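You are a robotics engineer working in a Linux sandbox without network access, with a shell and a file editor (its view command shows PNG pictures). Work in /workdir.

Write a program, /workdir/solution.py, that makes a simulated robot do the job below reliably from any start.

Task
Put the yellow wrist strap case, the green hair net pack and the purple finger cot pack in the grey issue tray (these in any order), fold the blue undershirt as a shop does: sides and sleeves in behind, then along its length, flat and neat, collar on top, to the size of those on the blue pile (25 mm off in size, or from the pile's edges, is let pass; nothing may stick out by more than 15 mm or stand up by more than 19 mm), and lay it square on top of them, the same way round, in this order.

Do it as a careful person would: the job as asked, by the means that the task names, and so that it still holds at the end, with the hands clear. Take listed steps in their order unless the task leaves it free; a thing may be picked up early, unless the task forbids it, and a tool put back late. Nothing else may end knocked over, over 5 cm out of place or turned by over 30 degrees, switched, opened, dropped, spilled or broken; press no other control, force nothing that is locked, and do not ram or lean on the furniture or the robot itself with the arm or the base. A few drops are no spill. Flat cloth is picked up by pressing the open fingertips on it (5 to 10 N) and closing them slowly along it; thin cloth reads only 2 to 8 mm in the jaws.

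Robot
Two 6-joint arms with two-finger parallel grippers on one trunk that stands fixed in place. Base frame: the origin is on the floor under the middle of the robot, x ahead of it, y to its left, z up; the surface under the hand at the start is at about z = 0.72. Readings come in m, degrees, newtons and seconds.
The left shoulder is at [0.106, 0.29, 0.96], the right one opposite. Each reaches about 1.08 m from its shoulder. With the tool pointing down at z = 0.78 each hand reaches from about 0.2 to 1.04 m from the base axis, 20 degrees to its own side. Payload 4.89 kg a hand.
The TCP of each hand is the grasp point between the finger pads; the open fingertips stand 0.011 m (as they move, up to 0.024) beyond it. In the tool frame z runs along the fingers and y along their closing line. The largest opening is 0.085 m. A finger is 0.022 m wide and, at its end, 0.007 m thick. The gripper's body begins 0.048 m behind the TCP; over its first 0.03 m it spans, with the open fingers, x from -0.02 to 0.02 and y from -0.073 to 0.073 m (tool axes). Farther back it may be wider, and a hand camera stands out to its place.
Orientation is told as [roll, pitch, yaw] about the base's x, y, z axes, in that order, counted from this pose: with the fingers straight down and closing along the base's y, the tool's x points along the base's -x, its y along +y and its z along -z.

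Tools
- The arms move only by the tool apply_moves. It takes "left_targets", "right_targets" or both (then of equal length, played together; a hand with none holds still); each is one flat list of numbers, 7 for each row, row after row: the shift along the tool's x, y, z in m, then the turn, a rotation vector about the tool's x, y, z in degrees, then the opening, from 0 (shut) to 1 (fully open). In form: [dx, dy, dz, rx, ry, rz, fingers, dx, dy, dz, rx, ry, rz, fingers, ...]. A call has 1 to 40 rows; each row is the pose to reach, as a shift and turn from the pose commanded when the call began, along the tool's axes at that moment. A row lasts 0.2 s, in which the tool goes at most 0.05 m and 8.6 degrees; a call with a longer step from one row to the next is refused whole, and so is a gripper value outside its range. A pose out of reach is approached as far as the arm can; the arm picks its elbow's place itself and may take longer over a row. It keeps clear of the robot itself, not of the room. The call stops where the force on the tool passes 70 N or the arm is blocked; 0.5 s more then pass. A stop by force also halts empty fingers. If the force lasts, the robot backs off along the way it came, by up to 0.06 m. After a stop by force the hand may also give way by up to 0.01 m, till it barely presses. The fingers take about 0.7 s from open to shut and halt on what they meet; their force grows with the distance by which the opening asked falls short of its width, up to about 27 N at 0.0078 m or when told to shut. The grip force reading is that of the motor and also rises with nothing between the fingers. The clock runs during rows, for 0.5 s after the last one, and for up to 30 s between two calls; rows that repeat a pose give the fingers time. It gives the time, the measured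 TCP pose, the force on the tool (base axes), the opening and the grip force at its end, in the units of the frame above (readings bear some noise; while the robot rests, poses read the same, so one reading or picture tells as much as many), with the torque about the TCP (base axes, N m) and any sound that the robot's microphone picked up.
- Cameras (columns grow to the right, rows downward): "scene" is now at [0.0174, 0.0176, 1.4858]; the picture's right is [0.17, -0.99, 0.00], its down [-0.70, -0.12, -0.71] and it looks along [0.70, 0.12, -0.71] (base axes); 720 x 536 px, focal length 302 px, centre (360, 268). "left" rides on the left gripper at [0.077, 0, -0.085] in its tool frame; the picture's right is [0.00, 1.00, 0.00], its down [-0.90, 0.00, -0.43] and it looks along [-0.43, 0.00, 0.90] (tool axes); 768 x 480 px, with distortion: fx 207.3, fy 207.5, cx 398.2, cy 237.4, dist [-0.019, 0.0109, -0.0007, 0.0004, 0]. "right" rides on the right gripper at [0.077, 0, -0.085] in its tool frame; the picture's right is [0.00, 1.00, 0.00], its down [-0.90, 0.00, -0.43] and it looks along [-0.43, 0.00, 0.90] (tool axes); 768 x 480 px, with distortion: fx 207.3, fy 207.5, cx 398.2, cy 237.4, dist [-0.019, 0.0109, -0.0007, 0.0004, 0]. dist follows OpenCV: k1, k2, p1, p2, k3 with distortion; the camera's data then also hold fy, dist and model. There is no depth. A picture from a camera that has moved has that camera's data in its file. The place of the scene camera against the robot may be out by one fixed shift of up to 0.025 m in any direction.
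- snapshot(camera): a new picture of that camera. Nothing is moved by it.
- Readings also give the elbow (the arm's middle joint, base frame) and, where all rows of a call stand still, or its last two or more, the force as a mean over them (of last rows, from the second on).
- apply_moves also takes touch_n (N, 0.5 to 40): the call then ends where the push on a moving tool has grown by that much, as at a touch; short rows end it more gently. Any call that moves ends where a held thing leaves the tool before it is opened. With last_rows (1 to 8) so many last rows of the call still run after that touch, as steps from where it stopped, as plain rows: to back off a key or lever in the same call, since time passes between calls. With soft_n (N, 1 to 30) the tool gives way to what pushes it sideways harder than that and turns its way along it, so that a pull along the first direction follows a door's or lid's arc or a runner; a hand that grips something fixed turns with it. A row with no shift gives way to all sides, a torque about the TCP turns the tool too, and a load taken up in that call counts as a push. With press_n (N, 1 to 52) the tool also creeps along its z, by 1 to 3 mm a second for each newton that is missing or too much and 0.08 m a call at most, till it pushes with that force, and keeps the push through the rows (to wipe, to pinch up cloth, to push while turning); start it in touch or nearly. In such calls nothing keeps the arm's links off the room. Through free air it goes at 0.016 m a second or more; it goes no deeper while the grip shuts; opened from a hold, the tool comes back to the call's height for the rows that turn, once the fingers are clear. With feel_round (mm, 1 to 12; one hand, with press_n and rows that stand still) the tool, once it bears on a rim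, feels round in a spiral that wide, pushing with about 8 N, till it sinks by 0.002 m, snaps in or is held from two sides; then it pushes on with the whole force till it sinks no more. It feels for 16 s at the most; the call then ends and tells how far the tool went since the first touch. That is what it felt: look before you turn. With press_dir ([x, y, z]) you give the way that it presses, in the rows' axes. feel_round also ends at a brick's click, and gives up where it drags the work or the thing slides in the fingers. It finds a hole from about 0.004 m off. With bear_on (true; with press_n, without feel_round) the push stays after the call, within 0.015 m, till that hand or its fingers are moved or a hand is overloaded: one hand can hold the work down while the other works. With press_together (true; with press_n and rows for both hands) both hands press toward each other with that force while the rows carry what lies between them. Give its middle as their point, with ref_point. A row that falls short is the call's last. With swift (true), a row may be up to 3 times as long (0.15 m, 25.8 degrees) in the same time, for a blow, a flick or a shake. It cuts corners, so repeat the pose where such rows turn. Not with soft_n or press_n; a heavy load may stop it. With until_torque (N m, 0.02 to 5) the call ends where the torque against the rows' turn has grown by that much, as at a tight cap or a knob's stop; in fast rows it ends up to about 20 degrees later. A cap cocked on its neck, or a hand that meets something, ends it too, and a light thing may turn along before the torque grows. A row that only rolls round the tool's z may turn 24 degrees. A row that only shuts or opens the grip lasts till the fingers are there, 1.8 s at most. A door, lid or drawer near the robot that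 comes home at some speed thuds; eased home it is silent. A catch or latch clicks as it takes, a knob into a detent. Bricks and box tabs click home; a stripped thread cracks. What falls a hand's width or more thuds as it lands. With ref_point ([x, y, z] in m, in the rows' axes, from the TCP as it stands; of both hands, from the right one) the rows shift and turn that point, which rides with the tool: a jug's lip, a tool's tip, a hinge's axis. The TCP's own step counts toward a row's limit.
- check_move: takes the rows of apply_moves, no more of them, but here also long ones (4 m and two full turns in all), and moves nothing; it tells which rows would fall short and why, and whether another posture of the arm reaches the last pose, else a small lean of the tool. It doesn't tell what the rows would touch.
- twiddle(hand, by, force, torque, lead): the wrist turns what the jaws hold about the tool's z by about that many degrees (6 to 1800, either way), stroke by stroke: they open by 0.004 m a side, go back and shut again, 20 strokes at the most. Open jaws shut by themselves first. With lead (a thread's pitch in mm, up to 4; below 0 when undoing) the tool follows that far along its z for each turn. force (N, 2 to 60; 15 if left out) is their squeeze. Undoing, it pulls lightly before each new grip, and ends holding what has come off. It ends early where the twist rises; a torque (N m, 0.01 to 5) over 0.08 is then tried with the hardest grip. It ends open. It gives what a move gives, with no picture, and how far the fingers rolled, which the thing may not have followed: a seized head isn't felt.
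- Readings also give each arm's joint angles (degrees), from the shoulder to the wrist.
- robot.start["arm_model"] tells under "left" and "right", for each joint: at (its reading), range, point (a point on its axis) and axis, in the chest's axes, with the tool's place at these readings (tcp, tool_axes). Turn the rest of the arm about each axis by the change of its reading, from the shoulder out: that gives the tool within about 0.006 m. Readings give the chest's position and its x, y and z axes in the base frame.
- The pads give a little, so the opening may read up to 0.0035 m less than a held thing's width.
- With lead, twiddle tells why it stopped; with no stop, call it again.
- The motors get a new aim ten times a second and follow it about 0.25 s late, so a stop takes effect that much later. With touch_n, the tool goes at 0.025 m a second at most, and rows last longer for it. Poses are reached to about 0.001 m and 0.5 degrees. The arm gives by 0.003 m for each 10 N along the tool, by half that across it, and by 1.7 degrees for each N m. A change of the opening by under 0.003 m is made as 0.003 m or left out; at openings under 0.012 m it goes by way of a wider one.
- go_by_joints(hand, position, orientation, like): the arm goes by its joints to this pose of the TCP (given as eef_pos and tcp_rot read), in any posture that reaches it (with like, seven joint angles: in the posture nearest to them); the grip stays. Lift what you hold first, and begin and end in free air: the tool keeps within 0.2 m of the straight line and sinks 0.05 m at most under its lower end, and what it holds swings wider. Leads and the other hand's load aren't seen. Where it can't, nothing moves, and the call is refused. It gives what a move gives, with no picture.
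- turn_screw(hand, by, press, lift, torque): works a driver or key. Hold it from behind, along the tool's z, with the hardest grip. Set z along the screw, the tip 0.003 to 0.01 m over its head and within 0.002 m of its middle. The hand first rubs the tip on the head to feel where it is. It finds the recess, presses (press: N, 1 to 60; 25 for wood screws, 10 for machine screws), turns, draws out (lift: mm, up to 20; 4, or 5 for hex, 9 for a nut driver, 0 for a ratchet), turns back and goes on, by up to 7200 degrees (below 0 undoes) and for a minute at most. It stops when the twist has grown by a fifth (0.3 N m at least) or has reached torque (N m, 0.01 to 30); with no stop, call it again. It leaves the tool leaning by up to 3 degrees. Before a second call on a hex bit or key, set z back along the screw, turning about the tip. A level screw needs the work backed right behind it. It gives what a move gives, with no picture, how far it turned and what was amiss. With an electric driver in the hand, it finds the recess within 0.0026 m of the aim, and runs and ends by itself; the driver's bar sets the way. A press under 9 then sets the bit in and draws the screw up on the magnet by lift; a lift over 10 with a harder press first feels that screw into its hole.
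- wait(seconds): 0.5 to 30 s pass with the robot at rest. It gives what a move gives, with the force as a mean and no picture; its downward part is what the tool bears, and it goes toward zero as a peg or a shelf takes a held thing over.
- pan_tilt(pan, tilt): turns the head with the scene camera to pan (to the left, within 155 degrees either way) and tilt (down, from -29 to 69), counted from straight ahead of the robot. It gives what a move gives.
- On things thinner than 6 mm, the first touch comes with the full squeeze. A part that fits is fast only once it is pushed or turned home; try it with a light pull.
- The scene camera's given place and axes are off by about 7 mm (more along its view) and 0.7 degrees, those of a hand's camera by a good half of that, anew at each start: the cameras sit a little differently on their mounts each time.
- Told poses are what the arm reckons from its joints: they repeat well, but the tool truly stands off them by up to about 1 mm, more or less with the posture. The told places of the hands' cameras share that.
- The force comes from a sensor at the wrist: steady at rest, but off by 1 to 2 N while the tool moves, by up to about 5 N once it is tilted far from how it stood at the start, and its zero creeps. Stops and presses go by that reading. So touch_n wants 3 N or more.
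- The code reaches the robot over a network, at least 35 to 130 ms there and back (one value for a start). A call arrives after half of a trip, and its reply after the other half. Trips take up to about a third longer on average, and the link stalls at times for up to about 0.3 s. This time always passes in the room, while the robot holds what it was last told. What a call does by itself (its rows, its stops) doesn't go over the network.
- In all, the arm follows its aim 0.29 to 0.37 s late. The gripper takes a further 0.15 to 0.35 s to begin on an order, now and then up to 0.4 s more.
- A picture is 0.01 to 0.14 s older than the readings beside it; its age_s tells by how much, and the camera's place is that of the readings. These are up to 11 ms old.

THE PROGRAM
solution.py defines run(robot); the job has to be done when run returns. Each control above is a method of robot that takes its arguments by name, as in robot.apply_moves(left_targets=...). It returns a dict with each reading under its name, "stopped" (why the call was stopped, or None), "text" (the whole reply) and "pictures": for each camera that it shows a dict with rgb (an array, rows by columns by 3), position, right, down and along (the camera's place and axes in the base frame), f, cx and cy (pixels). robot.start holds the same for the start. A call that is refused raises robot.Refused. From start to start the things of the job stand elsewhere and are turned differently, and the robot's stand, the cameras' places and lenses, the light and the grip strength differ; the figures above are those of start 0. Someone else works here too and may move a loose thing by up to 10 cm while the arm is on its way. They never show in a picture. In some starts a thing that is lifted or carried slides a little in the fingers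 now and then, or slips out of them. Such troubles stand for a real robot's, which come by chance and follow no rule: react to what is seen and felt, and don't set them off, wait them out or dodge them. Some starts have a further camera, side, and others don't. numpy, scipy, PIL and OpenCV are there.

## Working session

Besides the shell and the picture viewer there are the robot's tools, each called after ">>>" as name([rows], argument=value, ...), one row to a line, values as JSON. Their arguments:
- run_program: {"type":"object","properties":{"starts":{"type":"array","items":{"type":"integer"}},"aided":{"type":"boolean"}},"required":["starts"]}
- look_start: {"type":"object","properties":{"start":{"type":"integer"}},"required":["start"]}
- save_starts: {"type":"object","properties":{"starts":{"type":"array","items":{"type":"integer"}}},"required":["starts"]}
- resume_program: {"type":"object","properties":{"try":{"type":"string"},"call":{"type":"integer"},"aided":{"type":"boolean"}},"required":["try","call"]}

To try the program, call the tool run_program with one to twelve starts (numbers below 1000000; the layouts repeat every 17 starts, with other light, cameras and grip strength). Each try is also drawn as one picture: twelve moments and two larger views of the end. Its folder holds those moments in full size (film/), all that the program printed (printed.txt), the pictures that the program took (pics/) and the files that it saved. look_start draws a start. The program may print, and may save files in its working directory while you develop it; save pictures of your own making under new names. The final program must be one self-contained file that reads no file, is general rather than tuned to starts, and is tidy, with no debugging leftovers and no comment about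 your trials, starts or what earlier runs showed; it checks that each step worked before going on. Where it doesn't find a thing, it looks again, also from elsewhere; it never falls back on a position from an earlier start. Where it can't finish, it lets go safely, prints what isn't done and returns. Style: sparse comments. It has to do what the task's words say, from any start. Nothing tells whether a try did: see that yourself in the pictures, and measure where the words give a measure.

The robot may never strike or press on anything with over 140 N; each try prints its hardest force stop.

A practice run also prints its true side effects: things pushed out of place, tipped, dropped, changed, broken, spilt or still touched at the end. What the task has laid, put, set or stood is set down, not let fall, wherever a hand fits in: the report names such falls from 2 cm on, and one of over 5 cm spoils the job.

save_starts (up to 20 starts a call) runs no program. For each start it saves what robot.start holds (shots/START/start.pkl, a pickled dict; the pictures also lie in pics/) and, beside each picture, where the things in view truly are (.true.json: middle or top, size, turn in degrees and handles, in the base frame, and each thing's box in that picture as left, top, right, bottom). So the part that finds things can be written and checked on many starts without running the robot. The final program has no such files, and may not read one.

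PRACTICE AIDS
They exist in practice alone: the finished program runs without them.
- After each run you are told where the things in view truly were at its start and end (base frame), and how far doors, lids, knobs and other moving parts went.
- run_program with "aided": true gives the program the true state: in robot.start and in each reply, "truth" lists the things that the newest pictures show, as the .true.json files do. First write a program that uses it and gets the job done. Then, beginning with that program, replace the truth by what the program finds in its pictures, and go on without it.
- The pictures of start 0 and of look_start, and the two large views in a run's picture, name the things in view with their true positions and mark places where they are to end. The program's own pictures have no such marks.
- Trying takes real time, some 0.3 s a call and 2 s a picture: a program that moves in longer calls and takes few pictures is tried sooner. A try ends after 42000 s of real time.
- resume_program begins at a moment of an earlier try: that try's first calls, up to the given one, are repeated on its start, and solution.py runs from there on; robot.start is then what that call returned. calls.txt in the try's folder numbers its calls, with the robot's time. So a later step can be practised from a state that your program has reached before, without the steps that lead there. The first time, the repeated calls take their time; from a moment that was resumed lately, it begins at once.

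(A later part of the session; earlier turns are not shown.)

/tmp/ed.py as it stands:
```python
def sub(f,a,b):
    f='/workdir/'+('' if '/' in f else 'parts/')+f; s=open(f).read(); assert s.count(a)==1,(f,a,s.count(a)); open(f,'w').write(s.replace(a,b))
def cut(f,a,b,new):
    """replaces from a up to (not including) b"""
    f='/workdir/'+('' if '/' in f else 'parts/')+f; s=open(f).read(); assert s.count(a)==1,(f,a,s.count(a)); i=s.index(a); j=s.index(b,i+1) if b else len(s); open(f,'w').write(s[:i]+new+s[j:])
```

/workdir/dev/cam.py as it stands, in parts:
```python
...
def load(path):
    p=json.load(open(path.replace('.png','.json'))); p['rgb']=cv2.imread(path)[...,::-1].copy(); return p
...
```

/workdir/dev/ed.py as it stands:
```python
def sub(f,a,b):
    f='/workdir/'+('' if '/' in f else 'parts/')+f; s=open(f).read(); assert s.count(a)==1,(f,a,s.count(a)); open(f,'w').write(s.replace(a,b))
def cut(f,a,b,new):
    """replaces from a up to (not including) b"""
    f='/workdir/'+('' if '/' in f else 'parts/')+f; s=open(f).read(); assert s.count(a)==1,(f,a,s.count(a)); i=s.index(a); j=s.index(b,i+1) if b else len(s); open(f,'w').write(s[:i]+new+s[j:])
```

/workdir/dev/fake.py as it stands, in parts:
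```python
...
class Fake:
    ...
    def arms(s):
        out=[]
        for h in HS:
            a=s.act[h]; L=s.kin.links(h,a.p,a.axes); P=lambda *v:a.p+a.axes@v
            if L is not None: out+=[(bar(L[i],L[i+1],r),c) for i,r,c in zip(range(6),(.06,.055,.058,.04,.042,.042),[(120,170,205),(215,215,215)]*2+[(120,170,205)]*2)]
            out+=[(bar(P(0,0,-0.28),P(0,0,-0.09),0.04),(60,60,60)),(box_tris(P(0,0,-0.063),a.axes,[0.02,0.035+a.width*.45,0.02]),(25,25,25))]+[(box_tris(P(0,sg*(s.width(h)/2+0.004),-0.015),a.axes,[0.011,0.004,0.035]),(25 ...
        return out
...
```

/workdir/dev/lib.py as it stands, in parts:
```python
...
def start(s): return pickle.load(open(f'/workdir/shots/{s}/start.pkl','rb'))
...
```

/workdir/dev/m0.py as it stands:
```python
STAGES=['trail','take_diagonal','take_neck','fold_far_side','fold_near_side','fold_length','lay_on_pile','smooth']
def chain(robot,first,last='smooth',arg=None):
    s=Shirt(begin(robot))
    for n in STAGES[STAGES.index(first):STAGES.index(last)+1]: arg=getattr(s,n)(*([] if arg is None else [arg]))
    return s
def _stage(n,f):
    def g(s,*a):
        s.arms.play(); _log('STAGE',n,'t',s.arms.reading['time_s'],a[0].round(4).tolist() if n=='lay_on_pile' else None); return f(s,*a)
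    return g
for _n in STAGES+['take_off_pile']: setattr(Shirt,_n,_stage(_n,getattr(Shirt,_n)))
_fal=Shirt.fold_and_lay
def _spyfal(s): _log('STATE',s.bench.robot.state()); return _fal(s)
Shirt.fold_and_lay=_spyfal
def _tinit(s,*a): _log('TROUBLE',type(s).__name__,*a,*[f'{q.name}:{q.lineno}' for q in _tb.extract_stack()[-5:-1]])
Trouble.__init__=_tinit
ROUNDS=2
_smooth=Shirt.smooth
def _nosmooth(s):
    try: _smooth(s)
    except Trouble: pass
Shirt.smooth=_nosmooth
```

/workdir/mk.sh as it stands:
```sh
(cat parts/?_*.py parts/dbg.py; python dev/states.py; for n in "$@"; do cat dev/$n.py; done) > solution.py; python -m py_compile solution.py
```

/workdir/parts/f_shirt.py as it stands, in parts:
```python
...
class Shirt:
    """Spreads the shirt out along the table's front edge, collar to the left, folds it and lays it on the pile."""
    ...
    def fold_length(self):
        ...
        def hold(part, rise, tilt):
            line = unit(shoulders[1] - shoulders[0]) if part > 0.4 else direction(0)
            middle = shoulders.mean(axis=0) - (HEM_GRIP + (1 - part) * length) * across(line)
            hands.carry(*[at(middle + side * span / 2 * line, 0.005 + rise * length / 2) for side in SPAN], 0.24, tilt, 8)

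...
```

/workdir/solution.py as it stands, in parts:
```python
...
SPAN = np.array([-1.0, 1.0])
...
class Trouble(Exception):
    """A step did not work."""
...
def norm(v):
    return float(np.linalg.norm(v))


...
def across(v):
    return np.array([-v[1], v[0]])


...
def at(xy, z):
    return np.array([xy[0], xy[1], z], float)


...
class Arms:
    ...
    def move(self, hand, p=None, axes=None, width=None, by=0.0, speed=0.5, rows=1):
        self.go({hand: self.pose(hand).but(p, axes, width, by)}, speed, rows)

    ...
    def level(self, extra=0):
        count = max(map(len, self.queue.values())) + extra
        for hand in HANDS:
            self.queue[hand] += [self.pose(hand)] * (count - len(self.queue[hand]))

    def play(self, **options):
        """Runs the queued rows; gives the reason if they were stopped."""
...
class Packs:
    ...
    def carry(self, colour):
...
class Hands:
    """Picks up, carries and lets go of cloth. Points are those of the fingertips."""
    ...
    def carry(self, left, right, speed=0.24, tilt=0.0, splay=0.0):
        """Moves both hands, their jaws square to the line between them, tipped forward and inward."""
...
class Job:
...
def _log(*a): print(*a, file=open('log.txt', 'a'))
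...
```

View /workdir/v/b.png

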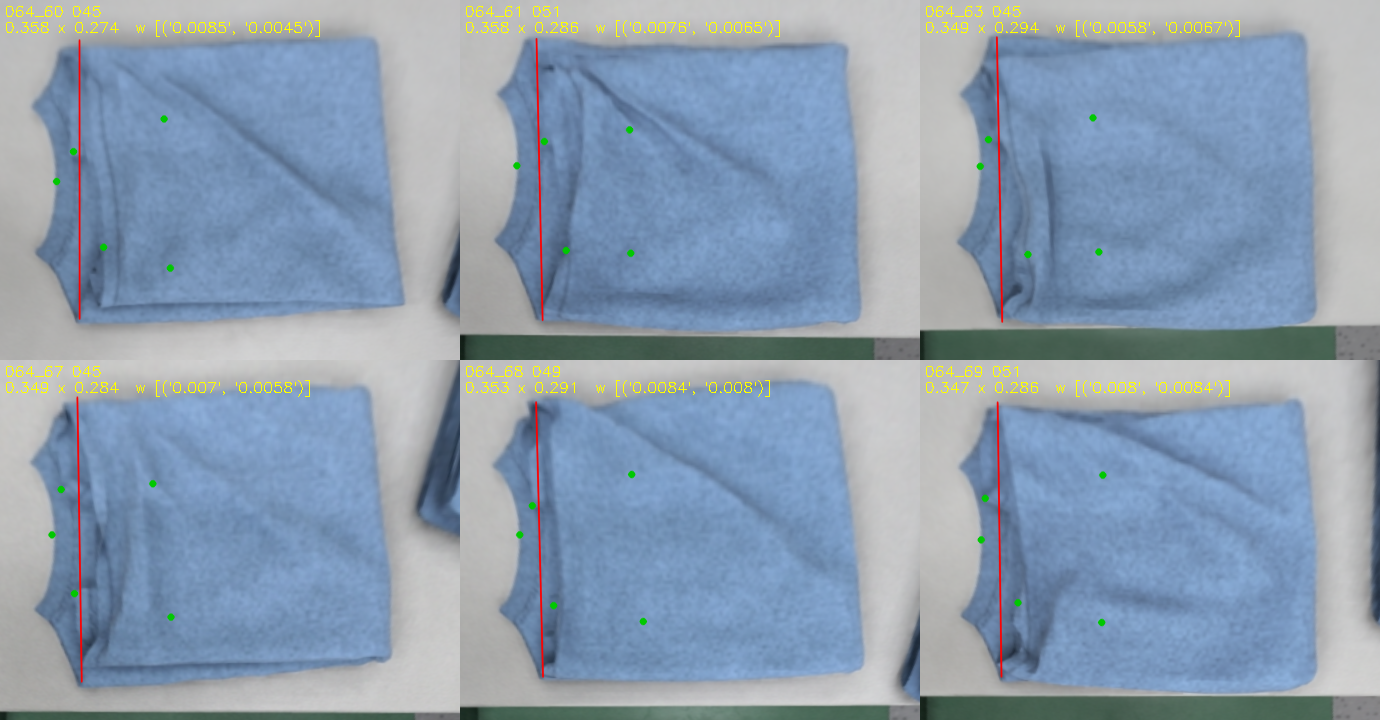

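```bash
cd /workdir && ls shots | sort -n | tr '\n' ' ' && python - <<'E'
import pickle,glob,os
for s in sorted(map(int,os.listdir('shots'))):
    d=pickle.load(open(f'shots/{s}/start.pkl','rb')); print(s,s%17,d['left_eef_pos'],d['right_eef_pos'],list(d['pictures']))
E
grep -h '^STAGE' runs/064_start61/log.txt | cut -c1-60; tail -1 runs/064_start61/log.txt | cut -c1-60; cat dev/kin.py
```

```text
0 1 2 3 4 5 6 7 8 9 10 11 12 13 14 15 16 0 0 [0.4995, 0.4338, 1.0139] [0.5429, -0.1386, 1.0646] ['scene', 'right', 'left']
1 1 [0.641, 0.3921, 1.0659] [0.5454, -0.1291, 1.0385] ['scene', 'right', 'left']
2 2 [0.5272, 0.4875, 1.024] [0.5543, -0.0826, 1.0109] ['scene', 'right', 'left']
3 3 [0.4979, 0.4053, 1.0741] [0.5536, -0.0875, 1.0975] ['scene', 'right', 'left']
4 4 [0.4492, 0.4653, 1.0673] [0.5606, 0.0041, 1.0565] ['scene', 'right', 'left']
5 5 [0.4622, 0.4514, 1.0381] [0.557, -0.0622, 1.0321] ['scene', 'right', 'left']
6 6 [0.4877, 0.5121, 1.0015] [0.5602, -0.0238, 1.0509] ['scene', 'right', 'left']
7 7 [0.5068, 0.4235, 0.9968] [0.5538, -0.0886, 1.0327] ['scene', 'right', 'left']
8 8 [0.4708, 0.4435, 1.0181] [0.5603, -0.0124, 1.0345] ['scene', 'right', 'left']
9 9 [0.433, 0.3556, 1.0293] [0.5442, -0.133, 1.0949] ['scene', 'right', 'left']
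10 10 [0.4522, 0.3908, 1.0422] [0.5603, 0.022, 1.0173] ['scene', 'right', 'left']
11 11 [0.5172, 0.4816, 1.0798] [0.5585, -0.0464, 1.081] ['scene', 'right', 'left']
12 12 [0.4244, 0.3665, 1.0826] [0.6242, -0.1377, 1.065] ['scene', 'right', 'left']
13 13 [0.3165, 0.4021, 1.0104] [0.4711, -0.5952, 1.0914] ['scene', 'right', 'left']
14 14 [0.4737, -0.0112, 1.0993] [0.4598, -0.6464, 1.0144] ['scene', 'right', 'left']
15 15 [0.5412, 0.4779, 1.0119] [0.5594, 0.033, 1.0492] ['scene', 'right', 'left']
16 16 [0.5631, 0.5512, 1.0826] [0.56, 0.0089, 1.0474] ['scene', 'right', 'left']
STAGE trail t 106.4 None
STAGE take_diagonal t 123.6 None
STAGE take_neck t 165.3 None
STAGE fold_far_side t 188.0 None
STAGE fold_near_side t 208.6 None
STAGE fold_length t 229.6 None
STAGE lay_on_pile t 254.5 [[0.0171, 0.1485], [0.2993, 0.1546
STAGE smooth t 300.2 None
#139 [3688s t=352.9] 2 |l [0.099,0.365,0.33] F[0.5,0.5,0.0] 
"""kin.py [layouts] [first stage]: the shirt's moves on a kinematic dummy with recorded outlines"""
from lib import *
import os,copy,traceback
LAY=pickle.load(open('layouts.pkl','rb')); TD=TOOL_DOWN
class Dummy:
    def __init__(s,st): s.start=s.l=dict(st,stopped=None)
    def apply_moves(s,**kw):
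        l=dict(s.l)
        for h in HANDS:
            if h+'_targets' in kw:
                q=np.array(kw[h+'_targets'][-7:]); n=len(kw[h+'_targets'])//7; A=Rotation.from_euler('xyz',l[h+'_tcp_rot'],degrees=True).as_matrix()@TD
                if 'touch_n' in kw: q[:3]*=0.6
                l[h+'_eef_pos']=l[h+'_eef_pos']+A@q[:3]; l[h+'_tcp_rot']=Rotation.from_matrix(A@Rotation.from_rotvec(q[3:6],degrees=True).as_matrix()@TD).as_euler('xyz',degrees=True)
                l[h+'_gripper_width']=round(max(q[6]*0.085,0.009),4); l[h+'_wrist_force']=np.array([0,0,8.])
        l['time_s']=round(l['time_s']+0.5+0.2*n,1); s.l=l; return l
REC={}
def diag(S,r):
    S.nd=getattr(S,'nd',0)+r; k=('062_52',36) if S.nd==1 and r else ('063_52',40+r)
    return moved(k,[0,S.pile_y-rec(k)[1].corners()[:,1].max()])
def rec(k):
    if k not in REC: c=getcam(k if isinstance(k,tuple) else ('038_18',k)); REC[k]=View(c),c.b.pile
    return REC[k]
def moved(k,d,cut=None):
    v,p=rec(k); v=copy.copy(v)
    if cut is not None: v.cool=np.where(v.grid[...,1]<cut,0,v.cool)
    v.cool=np.where(v.covered_by(p,0.02),0,v.cool); d=np.float32(d); v.grid=v.grid+d; v.corner=v.corner+d; v.eye=v.eye+at(d,0); return v
exec(open('m0.py').read().split('def chain')[0])
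if __name__=='__main__':
  for s in eval(sys.argv[1]) if sys.argv[1:] else range(17):
    d=LAY[s]; b=restore(Bench.__new__(Bench),Dummy(start(s)),d); a=b.arms; b.tray=Packs(b).parking(); a.travel({h:b.resting(h) for h in HANDS}); a.play(); S=Shirt(b); out=[]; open('log.txt','w')
    def look(name,**w):
        dy=[0,S.mid_y-0.011]; r=name=='right'
        if 'shift' in sys._getframe(1).f_locals: S.shift=-max(0,sys._getframe(1).f_locals['shift'])
        return {'trail':lambda:moved(22,d['heap']-LAY[1]['heap']),'take_diagonal':lambda:diag(S,r),'take_neck':lambda:moved(25,dy),'fold_far_side':lambda:moved(26+r,dy),'fold_near_side':lambda:moved(28+r,dy),'fold_length':lambda:moved(30+r,[0,dy[1]+getattr(S,'shift',0)]),'lay_on_pile':lambda:moved(30,[0,dy[1]+getattr(S,'shift',0)],0.015)}[n]()
    b.look=look; b.measure_pile=lambda:None; arg=None; t0=time.time()
    for n in STAGES[STAGES.index((sys.argv+['trail']*2)[2] if len(sys.argv)>2 else 'trail'):-1]:
        try: arg=getattr(S,n)(*([120] if n=='trail' else [] if arg is None else [arg])); a.play()
        except Trouble as e:
            out.append((n,[f'{q.name}:{q.lineno-OFF}' if q.name in STAGES else q.name for OFF in [sum(len(open(f).readlines()) for f in sorted(glob.glob('/workdir/parts/[a-e]_*.py')))] for q in traceback.extract_tb(e.__traceback__)[1:4]],str(e)[:45],open('log.txt').read().split('] ',1)[-1].replace('array','').replace(' ','').strip())); open('log.txt','w')
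            if n in('fold_length','lay_on_pile'): break
            b.robot.l=dict(start(s),stopped=None); a.reading=b.robot.l; a.queue={h:[] for h in HANDS}; a.set_frame(a.origin,a.frame)
    print(s,'mid %.2f'%S.mid_y,'t',a.reading['time_s'],'cpu %.0f'%(time.time()-t0),*out)
```

```bash
cd /workdir/dev && python - <<'E'
from ed import *
sub('f_shirt.py','''            hands.carry(*[at(middle + side * span / 2 * line, 0.005 + rise * length / 2) for side in SPAN], 0.24, tilt, 8)''',
'''            half = span / 2 * line - 0.006 * across(line)
            hands.carry(*[at(middle + side * half, 0.005 + rise * length / 2) for side in SPAN], 0.24, tilt, 8)''')
sub('dev/m0.py','''ROUNDS=2
_smooth=Shirt.smooth
def _nosmooth(s):
    try: _smooth(s)
    except Trouble: pass
Shirt.smooth=_nosmooth
''','''ROUNDS=4
_smooth=Shirt.smooth
def _nosmooth(s):
    try: _smooth(s)
    except Trouble: pass
Shirt.smooth=_nosmooth
''')
sub('dev/m0.py',"STAGES+['take_off_pile']","STAGES+['take_off_pile','put_down']")
import pickle
P={s:[*pickle.load(open(f'../shots/{s}/start.pkl','rb'))['left_eef_pos']] for s in range(17)}
open('m3.py','w').write('LAYOUTS='+repr(P)+'''
INJECT={8:('take_neck','left',2),9:('take_diagonal','right',3),10:('fold_near_side',None,0),11:('lay_on_pile',None,0),12:('smooth',None,0),15:('lay_on_pile','left',3),16:('fold_far_side','right',2),0:('smooth',None,0)}
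_inj=dict(stage=None,n=0,todo=None)
def _inject(n,f):
    def g(s,*a):
        _inj.update(stage=n,n=0)
        if _inj['todo']==(n,None,0): _inj['todo']=None; s.arms.play(); raise Trouble('injected')
        return f(s,*a)
    return g
for _n in STAGES: setattr(Shirt,_n,_inject(_n,getattr(Shirt,_n)))
_check=Hands.check
def _slipcheck(s,*a):
    _inj['n']+=1; t=_inj['todo']
    if t and (t[0],t[2])==(_inj['stage'],_inj['n']):
        _inj['todo']=None; s.arms.play(); _log('INJECT',t); s.arms.move(t[1],width=0.03); s.arms.level(4); s.arms.move(t[1],width=0.0); s.arms.level(2)
    return _check(s,*a)
Hands.check=_slipcheck
_jobinit=Job.__init__
def _ji(s,r):
    k=min(LAYOUTS,key=lambda k:norm(np.subtract(LAYOUTS[k],r.start['left_eef_pos']))); _inj['todo']=INJECT.get(k); _log('LAYOUT',k,round(norm(np.subtract(LAYOUTS[k],r.start['left_eef_pos'])),3),_inj['todo']); _jobinit(s,r)
Job.__init__=_ji
''')
E
cd .. && sh mk.sh m0 m3 m1 && grep -c . solution.py; cat dev/lib.py | head -40
```

```text
1593
import glob,pickle,json,time,sys
from mont import mont
exec(''.join(open(f).read() for f in sorted(glob.glob('/workdir/parts/?_*.py'))))
def start(s): return pickle.load(open(f'/workdir/shots/{s}/start.pkl','rb'))
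def truth(s): return {t['name']:t for c in ('left','right','scene') for t in json.load(open(f'/workdir/shots/{s}/pics/000_{c}.true.json'))['things']}
def R(st): return type('R',(),{'start':st})
def show(v,polys=(),label='',mask=None,scale=1,pts=()):
    im=(v.rgb*190).clip(0,255).astype(np.uint8)[...,::-1].copy(); im[~v.seen]=im[~v.seen]//2+np.uint8([0,0,50])
    if mask is not None: im[mask&grown(~mask,1)]=(0,255,255)
    im=cv2.resize(im,None,fx=scale,fy=scale,interpolation=cv2.INTER_AREA if scale<1 else cv2.INTER_CUBIC); c=lambda p:((((np.array(p)-v.corner)/v.step+0.5)*scale-0.5)*8).astype(np.int32)
    for p in polys: cv2.polylines(im,[c(p)],True,(0,0,255),1,cv2.LINE_AA,3)
    for p in pts: cv2.circle(im,tuple(c(p[:2]).tolist()),24,(0,200,0),-1,cv2.LINE_AA,3)
    im=im.transpose(1,0,2)[::-1,::-1].copy()
    for i,l in enumerate(str(label).split('\n')): cv2.putText(im,l,(4,16+16*i),0,0.5,(0,255,255),1)
    return im
exec(open('/workdir/parts/dbg.py').read())
def rundir(r): return sorted(glob.glob(f'/workdir/runs/{r}*'))[-1] if '_' not in str(r) else '/workdir/runs/'+r.replace('_','_start')
def snaps(r): return sorted(glob.glob(rundir(r)+'/v???.pkl'))
def getcam(f):
    if isinstance(f,tuple): f=f'{rundir(f[0])}/v{f[1]:03d}.pkl'
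    d=pickle.load(open(f,'rb')); b=restore(Bench.__new__(Bench),R(d['reading']),d); p=dict(d['pic'],rgb=cv2.imread(f[:-3]+'png')[...,::-1])
    c=Camera(b.arms,d['name'],p,*b.mount.get(d['name'],())); c.b=b; c.d=d; c.T={t['name']:t for t in d['truth'] or []}; c.tag=f.split('/')[-2].replace('start','')+' '+f[-7:-4]
    t=c.T.get('blue undershirt'); c.keys=b.arms.local(t['own_corners']+[t['neck']]) if t else []; return c
```

>>> run_program(starts=[76,77,78,79,80,83,84,85,86,87,88,89], aided=true)

```text
start 76: the program ran to its end; ended at 517 s after 247 calls; force stops 0; side effects: none; picture: runs/065_start76/film.png
truly, at the start (base frame, m): yellow wrist strap case middle [0.714, 0.339, 0.733], turned -96.0 degrees; tray top [0.895, 0.359, 0.724], turned -63.0 degrees; green hair net pack middle [0.543, 0.3, 0.735], turned -89.0 degrees; purple finger cot pack middle [0.606, 0.347, 0.735], turned -81.0 degrees; blue undershirt middle [0.774, -0.074, 0.759], its own corners (two of the hem, then the upper outer ends) [[0.648, -0.032, 0.722], [0.727, -0.055, 0.722], [0.762, -0.143, 0.721], [0.693, 0.046, 0.721]], the middle of its top edge [0.895, -0.082, 0.722], 14% lying open
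truly, at the end (base frame, m): yellow wrist strap case middle [0.854, 0.347, 0.737], turned -153.0 degrees; tray top [0.894, 0.362, 0.724], turned -64.0 degrees; green hair net pack middle [0.927, 0.406, 0.739], turned -154.0 degrees; purple finger cot pack middle [0.949, 0.353, 0.739], turned -154.0 degrees; blue undershirt middle [0.793, 0.122, 0.731], its own corners (two of the hem, then the upper outer ends) [[0.93, -0.261, 0.734], [0.816, 0.153, 0.736], [0.467, 0.229, 0.726], [0.708, 0.187, 0.73]], the middle of its top edge [0.743, 0.362, 0.723], 39% lying open; folded blue undershirt middle [0.807, -0.481, 0.769], turned -109.0 degrees; folded blue undershirt middle [0.82, -0.481, 0.749], turned -108.0 degrees; folded blue undershirt middle [0.814, -0.473, 0.729], turned -111.0 degrees
wall 05:49:50
Starting the shirt over: injected.
Starting the shirt over: the hands do not hold the shirt by its ends.
Starting the shirt over: the left hand does not hold a sleeve.
Not done: the undershirt folded and laid on the pile (an edge of the shirt is not to be seen).

start 77: the program ran to its end; ended at 343 s after 183 calls; force stops 0; side effects: none; picture: runs/065_start77/film.png
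truly, at the start (base frame, m): yellow wrist strap case middle [0.703, 0.246, 0.733], turned -116.0 degrees; tray top [0.9, 0.335, 0.724], turned -62.0 degrees; green hair net pack middle [0.685, 0.383, 0.735], turned 86.0 degrees; purple finger cot pack middle [0.594, 0.346, 0.735], turned -98.0 degrees; blue undershirt middle [0.772, -0.112, 0.759], its own corners (two of the hem, then the upper outer ends) [[0.667, -0.03, 0.722], [0.734, -0.079, 0.722], [0.738, -0.172, 0.721], [0.734, 0.029, 0.721]], the middle of its top edge [0.883, -0.159, 0.722], 14% lying open; grey issue tray middle [0.9, 0.335, 0.737], turned -62.0 degrees; folded blue undershirt middle [0.823, -0.472, 0.769], turned -106.0 degrees
truly, at the end (base frame, m): yellow wrist strap case middle [0.856, 0.326, 0.737], turned -153.0 degrees; tray top [0.894, 0.338, 0.724], turned -62.0 degrees; green hair net pack middle [0.928, 0.386, 0.739], turned 27.0 degrees; purple finger cot pack middle [0.953, 0.334, 0.739], turned -153.0 degrees; blue undershirt middle [0.793, -0.478, 0.79], its own corners (two of the hem, then the upper outer ends) [[0.955, -0.497, 0.788], [0.9, -0.614, 0.791], [0.839, -0.457, 0.787], [0.773, -0.514, 0.792]], the middle of its top edge [0.957, -0.518, 0.787], 27% lying open; folded blue undershirt middle [0.812, -0.483, 0.769], turned -107.0 degrees; folded blue undershirt middle [0.824, -0.485, 0.749], turned -106.0 degrees; folded blue undershirt middle [0.819, -0.476, 0.729], turned -108.0 degrees; grey issue tray middle [0.894, 0.338, 0.737], turned -62.0 degrees
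wall 05:49:50

start 78: the program ran to its end; ended at 388 s after 210 calls; force stops 0; side effects: none; picture: runs/065_start78/film.png
truly, at the start (base frame, m): yellow wrist strap case middle [0.671, 0.344, 0.733], turned -71.0 degrees; tray top [0.902, 0.41, 0.724], turned -55.0 degrees; green hair net pack middle [0.585, 0.375, 0.735], turned -88.0 degrees; purple finger cot pack middle [0.505, 0.423, 0.735], turned -119.0 degrees; blue undershirt middle [0.734, 0.025, 0.759], its own corners (two of the hem, then the upper outer ends) [[0.602, 0.029, 0.722], [0.684, 0.029, 0.722], [0.743, -0.043, 0.721], [0.621, 0.116, 0.721]], the middle of its top edge [0.852, 0.054, 0.722], 14% lying open
truly, at the end (base frame, m): yellow wrist strap case middle [0.858, 0.388, 0.737], turned -146.0 degrees; tray top [0.902, 0.412, 0.724], turned -56.0 degrees; green hair net pack middle [0.927, 0.46, 0.739], turned -146.0 degrees; purple finger cot pack middle [0.959, 0.412, 0.739], turned -146.0 degrees; blue undershirt middle [0.824, -0.014, 0.729], its own corners (two of the hem, then the upper outer ends) [[0.829, 0.305, 0.722], [0.69, 0.014, 0.726], [0.838, -0.382, 0.748], [0.598, 0.18, 0.73]], the middle of its top edge [0.682, -0.183, 0.722], 48% lying open; folded blue undershirt middle [0.756, -0.56, 0.769], turned -83.0 degrees; folded blue undershirt middle [0.771, -0.553, 0.749], turned -82.0 degrees; folded blue undershirt middle [0.764, -0.547, 0.729], turned -84.0 degrees
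wall 05:49:37
Starting the shirt over: the shirt does not lie at its full length.
Starting the shirt over: the shirt does not lie spread out.
Starting the shirt over: the shirt does not lie spread out.
Not done: the undershirt folded and laid on the pile (the left hand does not hold a sleeve).

start 79: the program ran to its end; ended at 450 s after 214 calls; force stops 0; side effects: none; picture: runs/065_start79/film.png
truly, at the start (base frame, m): yellow wrist strap case middle [0.625, 0.294, 0.733], turned -65.0 degrees; tray top [0.951, 0.354, 0.724], turned -81.0 degrees; green hair net pack middle [0.63, 0.433, 0.735], turned -50.0 degrees; purple finger cot pack middle [0.541, 0.42, 0.735], turned -71.0 degrees; blue undershirt middle [0.734, 0.011, 0.759], its own corners (two of the hem, then the upper outer ends) [[0.641, 0.105, 0.722], [0.701, 0.048, 0.722], [0.693, -0.045, 0.721], [0.716, 0.155, 0.721]], the middle of its top edge [0.839, -0.051, 0.722], 14% lying open
truly, at the end (base frame, m): yellow wrist strap case middle [0.903, 0.355, 0.737], turned 11.0 degrees; tray top [0.949, 0.358, 0.724], turned -81.0 degrees; green hair net pack middle [0.991, 0.391, 0.739], turned -171.0 degrees; purple finger cot pack middle [1.003, 0.33, 0.739], turned -173.0 degrees; blue undershirt middle [0.616, -0.217, 0.717], its own corners (two of the hem, then the upper outer ends) [[0.442, -0.18, 0.62], [0.437, -0.295, 0.489], [0.468, -0.126, 0.745], [0.778, -0.214, 0.721]], the middle of its top edge [0.789, -0.247, 0.758], 25% lying open; folded blue undershirt middle [0.794, -0.428, 0.769], turned -72.0 degrees; folded blue undershirt middle [0.806, -0.43, 0.749], turned -71.0 degrees; folded blue undershirt middle [0.799, -0.424, 0.729],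 turned -74.0 degrees
wall 05:49:50
Starting the shirt over: the cloth is not in the jaws.
Starting the shirt over: the hands do not hold the shirt by its ends.
Starting the shirt over: the left hand does not hold a sleeve.
Not done: the undershirt folded and laid on the pile (the cloth is not in the jaws).

start 80: the program ran to its end; ended at 353 s after 178 calls; force stops 0; side effects: none; picture: runs/065_start80/film.png
truly, at the start (base frame, m): yellow wrist strap case middle [0.635, 0.245, 0.733], turned -89.0 degrees; tray top [0.882, 0.333, 0.724], turned -93.0 degrees; green hair net pack middle [0.697, 0.378, 0.735], turned -113.0 degrees; purple finger cot pack middle [0.566, 0.371, 0.735], turned -94.0 degrees; blue undershirt middle [0.706, -0.133, 0.759], its own corners (two of the hem, then the upper outer ends) [[0.585, -0.077, 0.722], [0.661, -0.109, 0.722], [0.686, -0.199, 0.721], [0.638, -0.004, 0.721]], the middle of its top edge [0.825, -0.153, 0.722], 14% lying open
truly, at the end (base frame, m): yellow wrist strap case middle [0.832, 0.348, 0.737], turned -1.0 degrees; tray top [0.877, 0.34, 0.724], turned -93.0 degrees; green hair net pack middle [0.925, 0.365, 0.739], turned 177.0 degrees; purple finger cot pack middle [0.924, 0.305, 0.739], turned 176.0 degrees; blue undershirt middle [0.69, -0.028, 0.75], its own corners (two of the hem, then the upper outer ends) [[0.707, -0.077, 0.733], [0.763, -0.237, 0.752], [0.705, 0.039, 0.749], [0.664, -0.059, 0.721]], the middle of its top edge [0.673, 0.159, 0.722], 22% lying open; folded blue undershirt middle [0.799, -0.564, 0.769], turned -71.0 degrees; folded blue undershirt middle [0.811, -0.569, 0.749], turned -70.0 degrees; folded blue undershirt middle [0.804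, -0.563, 0.729], turned -72.0 degrees; grey issue tray middle [0.877, 0.34, 0.737], turned -93.0 degrees
wall 05:49:38
Starting the shirt over: the cloth is not in the jaws.
Starting the shirt over: the left hand does not hold a sleeve.
Starting the shirt over: the left hand does not hold a sleeve.
Not done: the undershirt folded and laid on the pile (no sleeve lies spread out).

start 83: the program ran to its end; ended at 340 s after 185 calls; force stops 0; side effects: none; picture: runs/065_start83/film.png
truly, at the start (base frame, m): yellow wrist strap case middle [0.69, 0.404, 0.733], turned -72.0 degrees; tray top [0.873, 0.376, 0.724], turned -58.0 degrees; green hair net pack middle [0.598, 0.462, 0.735], turned -67.0 degrees; purple finger cot pack middle [0.52, 0.413, 0.735], turned -98.0 degrees; blue undershirt middle [0.755, -0.012, 0.759], its own corners (two of the hem, then the upper outer ends) [[0.623, -0.008, 0.722], [0.705, -0.008, 0.722], [0.764, -0.081, 0.721], [0.642, 0.079, 0.721]], the middle of its top edge [0.873, 0.017, 0.722], 14% lying open
truly, at the end (base frame, m): yellow wrist strap case middle [0.836, 0.361, 0.737], turned -152.0 degrees; tray top [0.877, 0.379, 0.724], turned -60.0 degrees; green hair net pack middle [0.905, 0.423, 0.739], turned -151.0 degrees; purple finger cot pack middle [0.936, 0.368, 0.739], turned -153.0 degrees; blue undershirt middle [0.737, -0.384, 0.79], its own corners (two of the hem, then the upper outer ends) [[0.883, -0.314, 0.787], [0.907, -0.419, 0.794], [0.764, -0.355, 0.784], [0.769, -0.422, 0.8]], the middle of its top edge [0.891, -0.328, 0.787], 27% lying open; folded blue undershirt middle [0.745, -0.378, 0.769], turned -76.0 degrees; folded blue undershirt middle [0.757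, -0.377, 0.749], turned -75.0 degrees; folded blue undershirt middle [0.75, -0.371, 0.729], turned -78.0 degrees
wall 05:49:37

start 84: the program ran to its end; ended at 335 s after 181 calls; force stops 0; side effects: none; picture: runs/065_start84/film.png
truly, at the start (base frame, m): yellow wrist strap case middle [0.709, 0.5, 0.733], turned -106.0 degrees; tray top [0.838, 0.361, 0.724], turned -88.0 degrees; green hair net pack middle [0.561, 0.348, 0.735], turned -64.0 degrees; purple finger cot pack middle [0.597, 0.506, 0.735], turned -28.0 degrees; blue undershirt middle [0.753, 0.071, 0.759], its own corners (two of the hem, then the upper outer ends) [[0.625, 0.107, 0.722], [0.705, 0.087, 0.722], [0.744, 0.002, 0.721], [0.666, 0.187, 0.721]], the middle of its top edge [0.874, 0.069, 0.722], 14% lying open
truly, at the end (base frame, m): yellow wrist strap case middle [0.792, 0.371, 0.737], turned -178.0 degrees; tray top [0.839, 0.367, 0.724], turned -88.0 degrees; green hair net pack middle [0.882, 0.395, 0.739], turned 2.0 degrees; purple finger cot pack middle [0.888, 0.335, 0.739], turned 1.0 degrees; blue undershirt middle [0.802, -0.36, 0.791], its own corners (two of the hem, then the upper outer ends) [[0.971, -0.363, 0.797], [0.926, -0.486, 0.789], [0.844, -0.333, 0.785], [0.794, -0.402, 0.798]], the middle of its top edge [0.961, -0.383, 0.789], 27% lying open; folded blue undershirt middle [0.814, -0.356, 0.769], turned -104.0 degrees; folded blue undershirt middle [0.827, -0.362, 0.749], turned -103.0 degrees; folded blue undershirt middle [0.822, -0.352, 0.729], turned -106.0 degrees; grey issue tray middle [0.839, 0.367, 0.737], turned -88.0 degrees
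wall 05:49:38

start 85: the program ran to its end; ended at 570 s after 294 calls; force stops 0; side effects: none; picture: runs/065_start85/film.png
truly, at the start (base frame, m): yellow wrist strap case middle [0.855, 0.353, 0.733], turned -100.0 degrees; tray top [1.048, 0.251, 0.724], turned -70.0 degrees; green hair net pack middle [0.752, 0.376, 0.735], turned -115.0 degrees; purple finger cot pack middle [0.655, 0.399, 0.735], turned -97.0 degrees; blue undershirt middle [0.743, -0.088, 0.759], its own corners (two of the hem, then the upper outer ends) [[0.633, -0.015, 0.722], [0.703, -0.058, 0.722], [0.714, -0.151, 0.721], [0.696, 0.049, 0.721]], the middle of its top edge [0.858, -0.127, 0.722], 14% lying open
truly, at the end (base frame, m): yellow wrist strap case middle [1.01, 0.253, 0.737], turned -163.0 degrees; tray top [1.05, 0.256, 0.724], turned -71.0 degrees; green hair net pack middle [1.086, 0.297, 0.739], turned -161.0 degrees; purple finger cot pack middle [1.104, 0.239, 0.739], turned -164.0 degrees; blue undershirt middle [0.849, -0.496, 0.791], its own corners (two of the hem, then the upper outer ends) [[1.018, -0.501, 0.798], [0.964, -0.596, 0.788], [0.863, -0.47, 0.784], [0.813, -0.499, 0.798]], the middle of its top edge [1.0, -0.541, 0.798], 27% lying open; folded blue undershirt middle [0.884, -0.519, 0.769], turned -113.0 degrees; folded blue undershirt middle [0.888, -0.512, 0.749], turned -111.0 degrees; folded blue undershirt middle [0.881, -0.506, 0.729], turned -113.0 degrees
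wall 05:49:37
Starting the shirt over: a move was stopped.
Starting the shirt over: the cloth is not in the jaws.
Starting the shirt over: the left hand does not hold a sleeve.

start 86: the program ran to its end; ended at 669 s after 328 calls; force stops 0; side effects: none; picture: runs/065_start86/film.png
truly, at the start (base frame, m): yellow wrist strap case middle [0.779, 0.34, 0.733], turned -68.0 degrees; tray top [0.953, 0.36, 0.724], turned -101.0 degrees; green hair net pack middle [0.679, 0.245, 0.735], turned -82.0 degrees; purple finger cot pack middle [0.588, 0.374, 0.735], turned 77.0 degrees; blue undershirt middle [0.792, -0.047, 0.759], its own corners (two of the hem, then the upper outer ends) [[0.682, 0.027, 0.722], [0.752, -0.017, 0.722], [0.762, -0.11, 0.721], [0.746, 0.091, 0.721]], the middle of its top edge [0.907, -0.086, 0.722], 14% lying open
truly, at the end (base frame, m): yellow wrist strap case middle [0.898, 0.38, 0.737], turned -10.0 degrees; tray top [0.947, 0.366, 0.724], turned -101.0 degrees; green hair net pack middle [0.997, 0.382, 0.739], turned -10.0 degrees; purple finger cot pack middle [0.987, 0.322, 0.739], turned -13.0 degrees; blue undershirt middle [0.839, -0.524, 0.791], its own corners (two of the hem, then the upper outer ends) [[1.003, -0.484, 0.789], [0.985, -0.602, 0.792], [0.884, -0.487, 0.79], [0.818, -0.555, 0.788]], the middle of its top edge [1.008, -0.508, 0.788], 28% lying open; folded blue undershirt middle [0.855, -0.526, 0.769], turned -91.0 degrees; folded blue undershirt middle [0.867, -0.524, 0.749], turned -89.0 degrees; folded blue undershirt middle [0.862, -0.524, 0.729], turned -92.0 degrees
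wall 05:49:53
Starting the shirt over: injected.
Starting the shirt over: no sleeve lies spread out.
Starting the shirt over: the left hand does not hold a sleeve.

start 87: the program ran to its end; ended at 361 s after 196 calls; force stops 0; side effects: none; picture: runs/065_start87/film.png
truly, at the start (base frame, m): yellow wrist strap case middle [0.82, 0.256, 0.733], turned -126.0 degrees; tray top [0.928, 0.451, 0.724], turned -88.0 degrees; green hair net pack middle [0.721, 0.366, 0.735], turned -79.0 degrees; purple finger cot pack middle [0.646, 0.31, 0.735], turned -74.0 degrees; blue undershirt middle [0.804, -0.088, 0.759], its own corners (two of the hem, then the upper outer ends) [[0.696, -0.01, 0.722], [0.765, -0.056, 0.722], [0.772, -0.15, 0.721], [0.761, 0.051, 0.721]], the middle of its top edge [0.917, -0.131, 0.722], 14% lying open
truly, at the end (base frame, m): yellow wrist strap case middle [0.886, 0.458, 0.737], turned -178.0 degrees; tray top [0.928, 0.456, 0.724], turned -88.0 degrees; green hair net pack middle [0.975, 0.483, 0.739], turned 2.0 degrees; purple finger cot pack middle [0.978, 0.426, 0.739], turned 3.0 degrees; blue undershirt middle [0.814, -0.404, 0.79], its own corners (two of the hem, then the upper outer ends) [[0.972, -0.388, 0.785], [0.932, -0.529, 0.789], [0.861, -0.383, 0.784], [0.804, -0.437, 0.79]], the middle of its top edge [0.978, -0.411, 0.786], 27% lying open; folded blue undershirt middle [0.832, -0.409, 0.769], turned -102.0 degrees; folded blue undershirt middle [0.844, -0.415, 0.749], turned -100.0 degrees; folded blue undershirt middle [0.839, -0.407, 0.729], turned -103.0 degrees
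wall 05:49:53

start 88: the program ran to its end; ended at 417 s after 228 calls; force stops 0; side effects: none; picture: runs/065_start88/film.png
truly, at the start (base frame, m): yellow wrist strap case middle [0.798, 0.237, 0.733], turned -63.0 degrees; tray top [0.996, 0.285, 0.724], turned -124.0 degrees; green hair net pack middle [0.646, 0.394, 0.735], turned -94.0 degrees; purple finger cot pack middle [0.603, 0.244, 0.735], turned -105.0 degrees; blue undershirt middle [0.73, -0.16, 0.759], its own corners (two of the hem, then the upper outer ends) [[0.608, -0.109, 0.722], [0.685, -0.138, 0.722], [0.713, -0.227, 0.721], [0.658, -0.034, 0.721]], the middle of its top edge [0.85, -0.176, 0.722], 14% lying open
truly, at the end (base frame, m): yellow wrist strap case middle [1.044, 0.291, 0.737], turned -25.0 degrees; tray top [1.084, 0.267, 0.724], turned -115.0 degrees; green hair net pack middle [1.135, 0.272, 0.739], turned 155.0 degrees; purple finger cot pack middle [1.115, 0.215, 0.739], turned 153.0 degrees; blue undershirt middle [0.845, -0.554, 0.79], its own corners (two of the hem, then the upper outer ends) [[0.989, -0.507, 0.785], [1.019, -0.608, 0.789], [0.87, -0.494, 0.788], [0.846, -0.581, 0.788]], the middle of its top edge [1.003, -0.516, 0.787], 27% lying open; folded blue undershirt middle [0.849, -0.552, 0.769], turned -85.0 degrees; folded blue undershirt middle [0.865, -0.545, 0.749], turned -84.0 degrees; folded blue undershirt middle [0.859, -0.544, 0.729], turned -87.0 degrees
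wall 05:49:52

start 89: the program ran to its end; ended at 445 s after 218 calls; force stops 0; side effects: none; picture: runs/065_start89/film.png
truly, at the start (base frame, m): yellow wrist strap case middle [0.678, 0.432, 0.733], turned -84.0 degrees; tray top [0.888, 0.401, 0.724], turned -123.0 degrees; green hair net pack middle [0.568, 0.374, 0.735], turned -91.0 degrees; purple finger cot pack middle [0.488, 0.367, 0.735], turned 80.0 degrees; blue undershirt middle [0.69, -0.026, 0.759], its own corners (two of the hem, then the upper outer ends) [[0.561, 0.005, 0.722], [0.642, -0.012, 0.722], [0.684, -0.096, 0.721], [0.598, 0.086, 0.721]], the middle of its top edge [0.811, -0.023, 0.722], 14% lying open
truly, at the end (base frame, m): yellow wrist strap case middle [0.852, 0.432, 0.737], turned -32.0 degrees; tray top [0.895, 0.402, 0.724], turned -124.0 degrees; green hair net pack middle [0.944, 0.402, 0.739], turned -32.0 degrees; purple finger cot pack middle [0.911, 0.346, 0.739], turned 143.0 degrees; blue undershirt middle [0.662, -0.052, 0.747], its own corners (two of the hem, then the upper outer ends) [[0.718, 0.123, 0.722], [0.564, 0.088, 0.749], [0.636, -0.271, 0.764], [0.66, 0.022, 0.721]], the middle of its top edge [0.652, -0.036, 0.775], 21% lying open; folded blue undershirt middle [0.786, -0.487, 0.769], turned -92.0 degrees; folded blue undershirt middle [0.803, -0.488, 0.749], turned -91.0 degrees; folded blue undershirt middle [0.797, -0.486, 0.729], turned -93.0 degrees
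wall 05:49:37
Starting the shirt over: injected.
Starting the shirt over: the cloth is not in the jaws.
Starting the shirt over: no sleeve lies spread out.
Not done: the undershirt folded and laid on the pile (the left hand does not hold a sleeve).
```

```bash
cd /workdir/dev; for d in ../runs/065_start*; do echo "== ${d##*start} $(tail -1 $d/log.txt | cut -c1-24)"; grep -E 'TROUBLE|FAIL|^gaps|^LAYOUT|^INJECT|^STAGE' $d/log.txt | sed -E 's/(fold_and_lay|g|attempt|_nosmooth|run|do|_spyfal|_slipcheck):[0-9]+ //g; s/^STAGE ([a-z_]+) t ([0-9]+).*/\1@\2/; s/TROUBLE (Trouble )?/!! /' | cut -c1-130 | tr '\n' ' '; echo; done
```

```text
== 76 #180 [6657s t=516.8] 2 |
LAYOUT 0 0.017 ('smooth', None, 0) trail@96 take_diagonal@113 take_neck@155 fold_far_side@182 fold_near_side@202 fold_length@224 lay_on_pile@250 !! injected g:1833 take_off_pile@294 put_down@311 trail@319 take_diagonal@333 !! the hands do not hold the shirt by its ends take_diagonal:1389 take_corner:1384 stretch:1262 put_down@348 trail@358 take_diagonal@376 !! the left hand does not hold a sleeve take_diagonal:1396 put_down@395 trail@399 take_diagonal@416 take_neck@459 fold_far_side@485 !! a move was stopped pinch:1179 check_grip:1247 check:1243 !! Missed a move was stopped fold_far_side:1430 pinch:1179 check_grip:1250 !! an edge of the shirt is not to be seen fold_far_side:1427 inside:620 edge:615 put_down@499 
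== 77 #126 [4134s t=343.4] 2 |
LAYOUT 1 0.046 None trail@90 take_diagonal@108 take_neck@153 fold_far_side@176 fold_near_side@198 fold_length@219 lay_on_pile@244 smooth@289 
== 78 #148 [5043s t=388.0] 2 |
LAYOUT 3 0.04 None trail@99 take_diagonal@116 take_neck@137 fold_far_side@158 !! the shirt does not lie at its full length fold_far_side:1429 put_down@162 trail@162 take_diagonal@177 take_neck@200 fold_far_side@221 fold_near_side@244 !! the shirt does not lie spread out fold_near_side:1455 put_down@249 trail@249 take_diagonal@265 take_neck@286 fold_far_side@310 fold_near_side@333 !! the shirt does not lie spread out fold_near_side:1455 put_down@337 trail@337 take_diagonal@351 !! the left hand does not hold a sleeve take_diagonal:1396 put_down@369 
== 79 #154 [6136s t=450.1] 2 |
LAYOUT 15 0.059 ('lay_on_pile', 'left', 3) trail@102 take_diagonal@119 take_neck@160 fold_far_side@185 fold_near_side@206 fold_length@226 lay_on_pile@251 INJECT ('lay_on_pile', 'left', 3) !! the cloth is not in the jaws lay_on_pile:1593 check:1243 put_down@276 trail@286 take_diagonal@304 !! the hands do not hold the shirt by its ends take_diagonal:1389 take_corner:1384 stretch:1262 put_down@318 trail@329 take_diagonal@344 !! the left hand does not hold a sleeve take_diagonal:1396 put_down@362 trail@365 take_diagonal@385 take_neck@409 !! the cloth is not in the jaws take_neck:1412 comb:1331 check:1243 put_down@428 
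== 80 #125 [4598s t=353.4] 2 |
LAYOUT 8 0.011 ('take_neck', 'left', 2) trail@110 take_diagonal@129 take_neck@170 INJECT ('take_neck', 'left', 2) !! the cloth is not in the jaws take_neck:1411 stretch:1256 check:1243 put_down@184 trail@194 take_diagonal@209 !! the left hand does not hold a sleeve take_diagonal:1396 put_down@228 trail@232 take_diagonal@250 !! the left hand does not hold a sleeve take_diagonal:1396 put_down@270 trail@281 take_diagonal@302 take_neck@324 !! no sleeve lies spread out take_neck:1404 sleeve:650 put_down@326 
== 83 #125 [3519s t=339.7] 2 |
LAYOUT 4 0.07 None trail@109 take_diagonal@127 take_neck@168 fold_far_side@190 fold_near_side@211 fold_length@232 lay_on_pile@257 smooth@285 
== 84 #124 [3885s t=335.3] 2 |
LAYOUT 4 0.056 None trail@87 take_diagonal@104 take_neck@146 fold_far_side@171 fold_near_side@193 fold_length@213 lay_on_pile@242 smooth@279 
== 85 #207 [6453s t=569.9] 2 |
LAYOUT 3 0.089 None trail@132 take_diagonal@148 take_neck@189 !! a move was stopped take_neck:1411 stretch:1256 check:1243 put_down@201 trail@205 take_diagonal@225 take_neck@249 !! the cloth is not in the jaws take_neck:1411 stretch:1256 check:1243 put_down@261 trail@271 take_diagonal@287 !! the left hand does not hold a sleeve take_diagonal:1396 put_down@306 trail@316 take_diagonal@333 take_neck@359 fold_far_side@381 fold_near_side@401 fold_far_side@403 fold_length@444 lay_on_pile@470 smooth@511 
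== 86 #239 [7310s t=668.8] 2 |
LAYOUT 0 0.017 ('smooth', None, 0) trail@110 take_diagonal@126 take_neck@169 fold_far_side@194 fold_near_side@215 fold_length@236 lay_on_pile@261 !! injected g:1833 take_off_pile@299 put_down@317 trail@325 take_diagonal@342 take_neck@364 !! no sleeve lies spread out take_neck:1404 sleeve:650 put_down@366 trail@369 take_diagonal@386 !! the left hand does not hold a sleeve take_diagonal:1396 put_down@406 trail@417 take_diagonal@437 take_neck@460 fold_far_side@482 fold_near_side@505 fold_far_side@507 fold_length@546 lay_on_pile@572 smooth@611 
== 87 #135 [4601s t=361.0] 2 |
LAYOUT 3 0.031 None trail@114 take_diagonal@130 take_neck@174 fold_far_side@198 fold_near_side@220 fold_length@241 lay_on_pile@267 smooth@302 
== 88 #153 [4226s t=416.7] 2 |
LAYOUT 1 0.07 None trail@164 take_diagonal@181 take_neck@224 fold_far_side@248 fold_near_side@270 fold_length@292 lay_on_pile@318 smooth@357 
== 89 #156 [5745s t=445.1] 2 |
LAYOUT 10 0.031 ('fold_near_side', None, 0) trail@106 take_diagonal@123 take_neck@168 fold_far_side@196 !! injected g:1833 put_down@216 trail@216 take_diagonal@236 !! the cloth is not in the jaws scoop:1228 check_grip:1247 check:1243 !! Missed the cloth is not in the jaws take_corner:1381 scoop:1228 check_grip:1250 !! the cloth is not in the jaws scoop:1228 check_grip:1247 check:1243 !! Missed the cloth is not in the jaws take_corner:1381 scoop:1228 check_grip:1250 !! the cloth is not in the jaws scoop:1228 check_grip:1247 check:1243 !! Missed the cloth is not in the jaws take_corner:1381 scoop:1228 check_grip:1250 put_down@257 trail@266 take_diagonal@286 take_neck@310 fold_far_side@337 !! a move was stopped pinch:1179 check_grip:1247 check:1243 !! Missed a move was stopped fold_far_side:1430 pinch:1179 check_grip:1250 fold_near_side@375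 !! no sleeve lies spread out fold_near_side:1445 shows_front:655 sleeve:650 put_down@377 trail@377 take_diagonal@398 !! the left hand does not hold a sleeve take_diagonal:1396 put_down@417 
```

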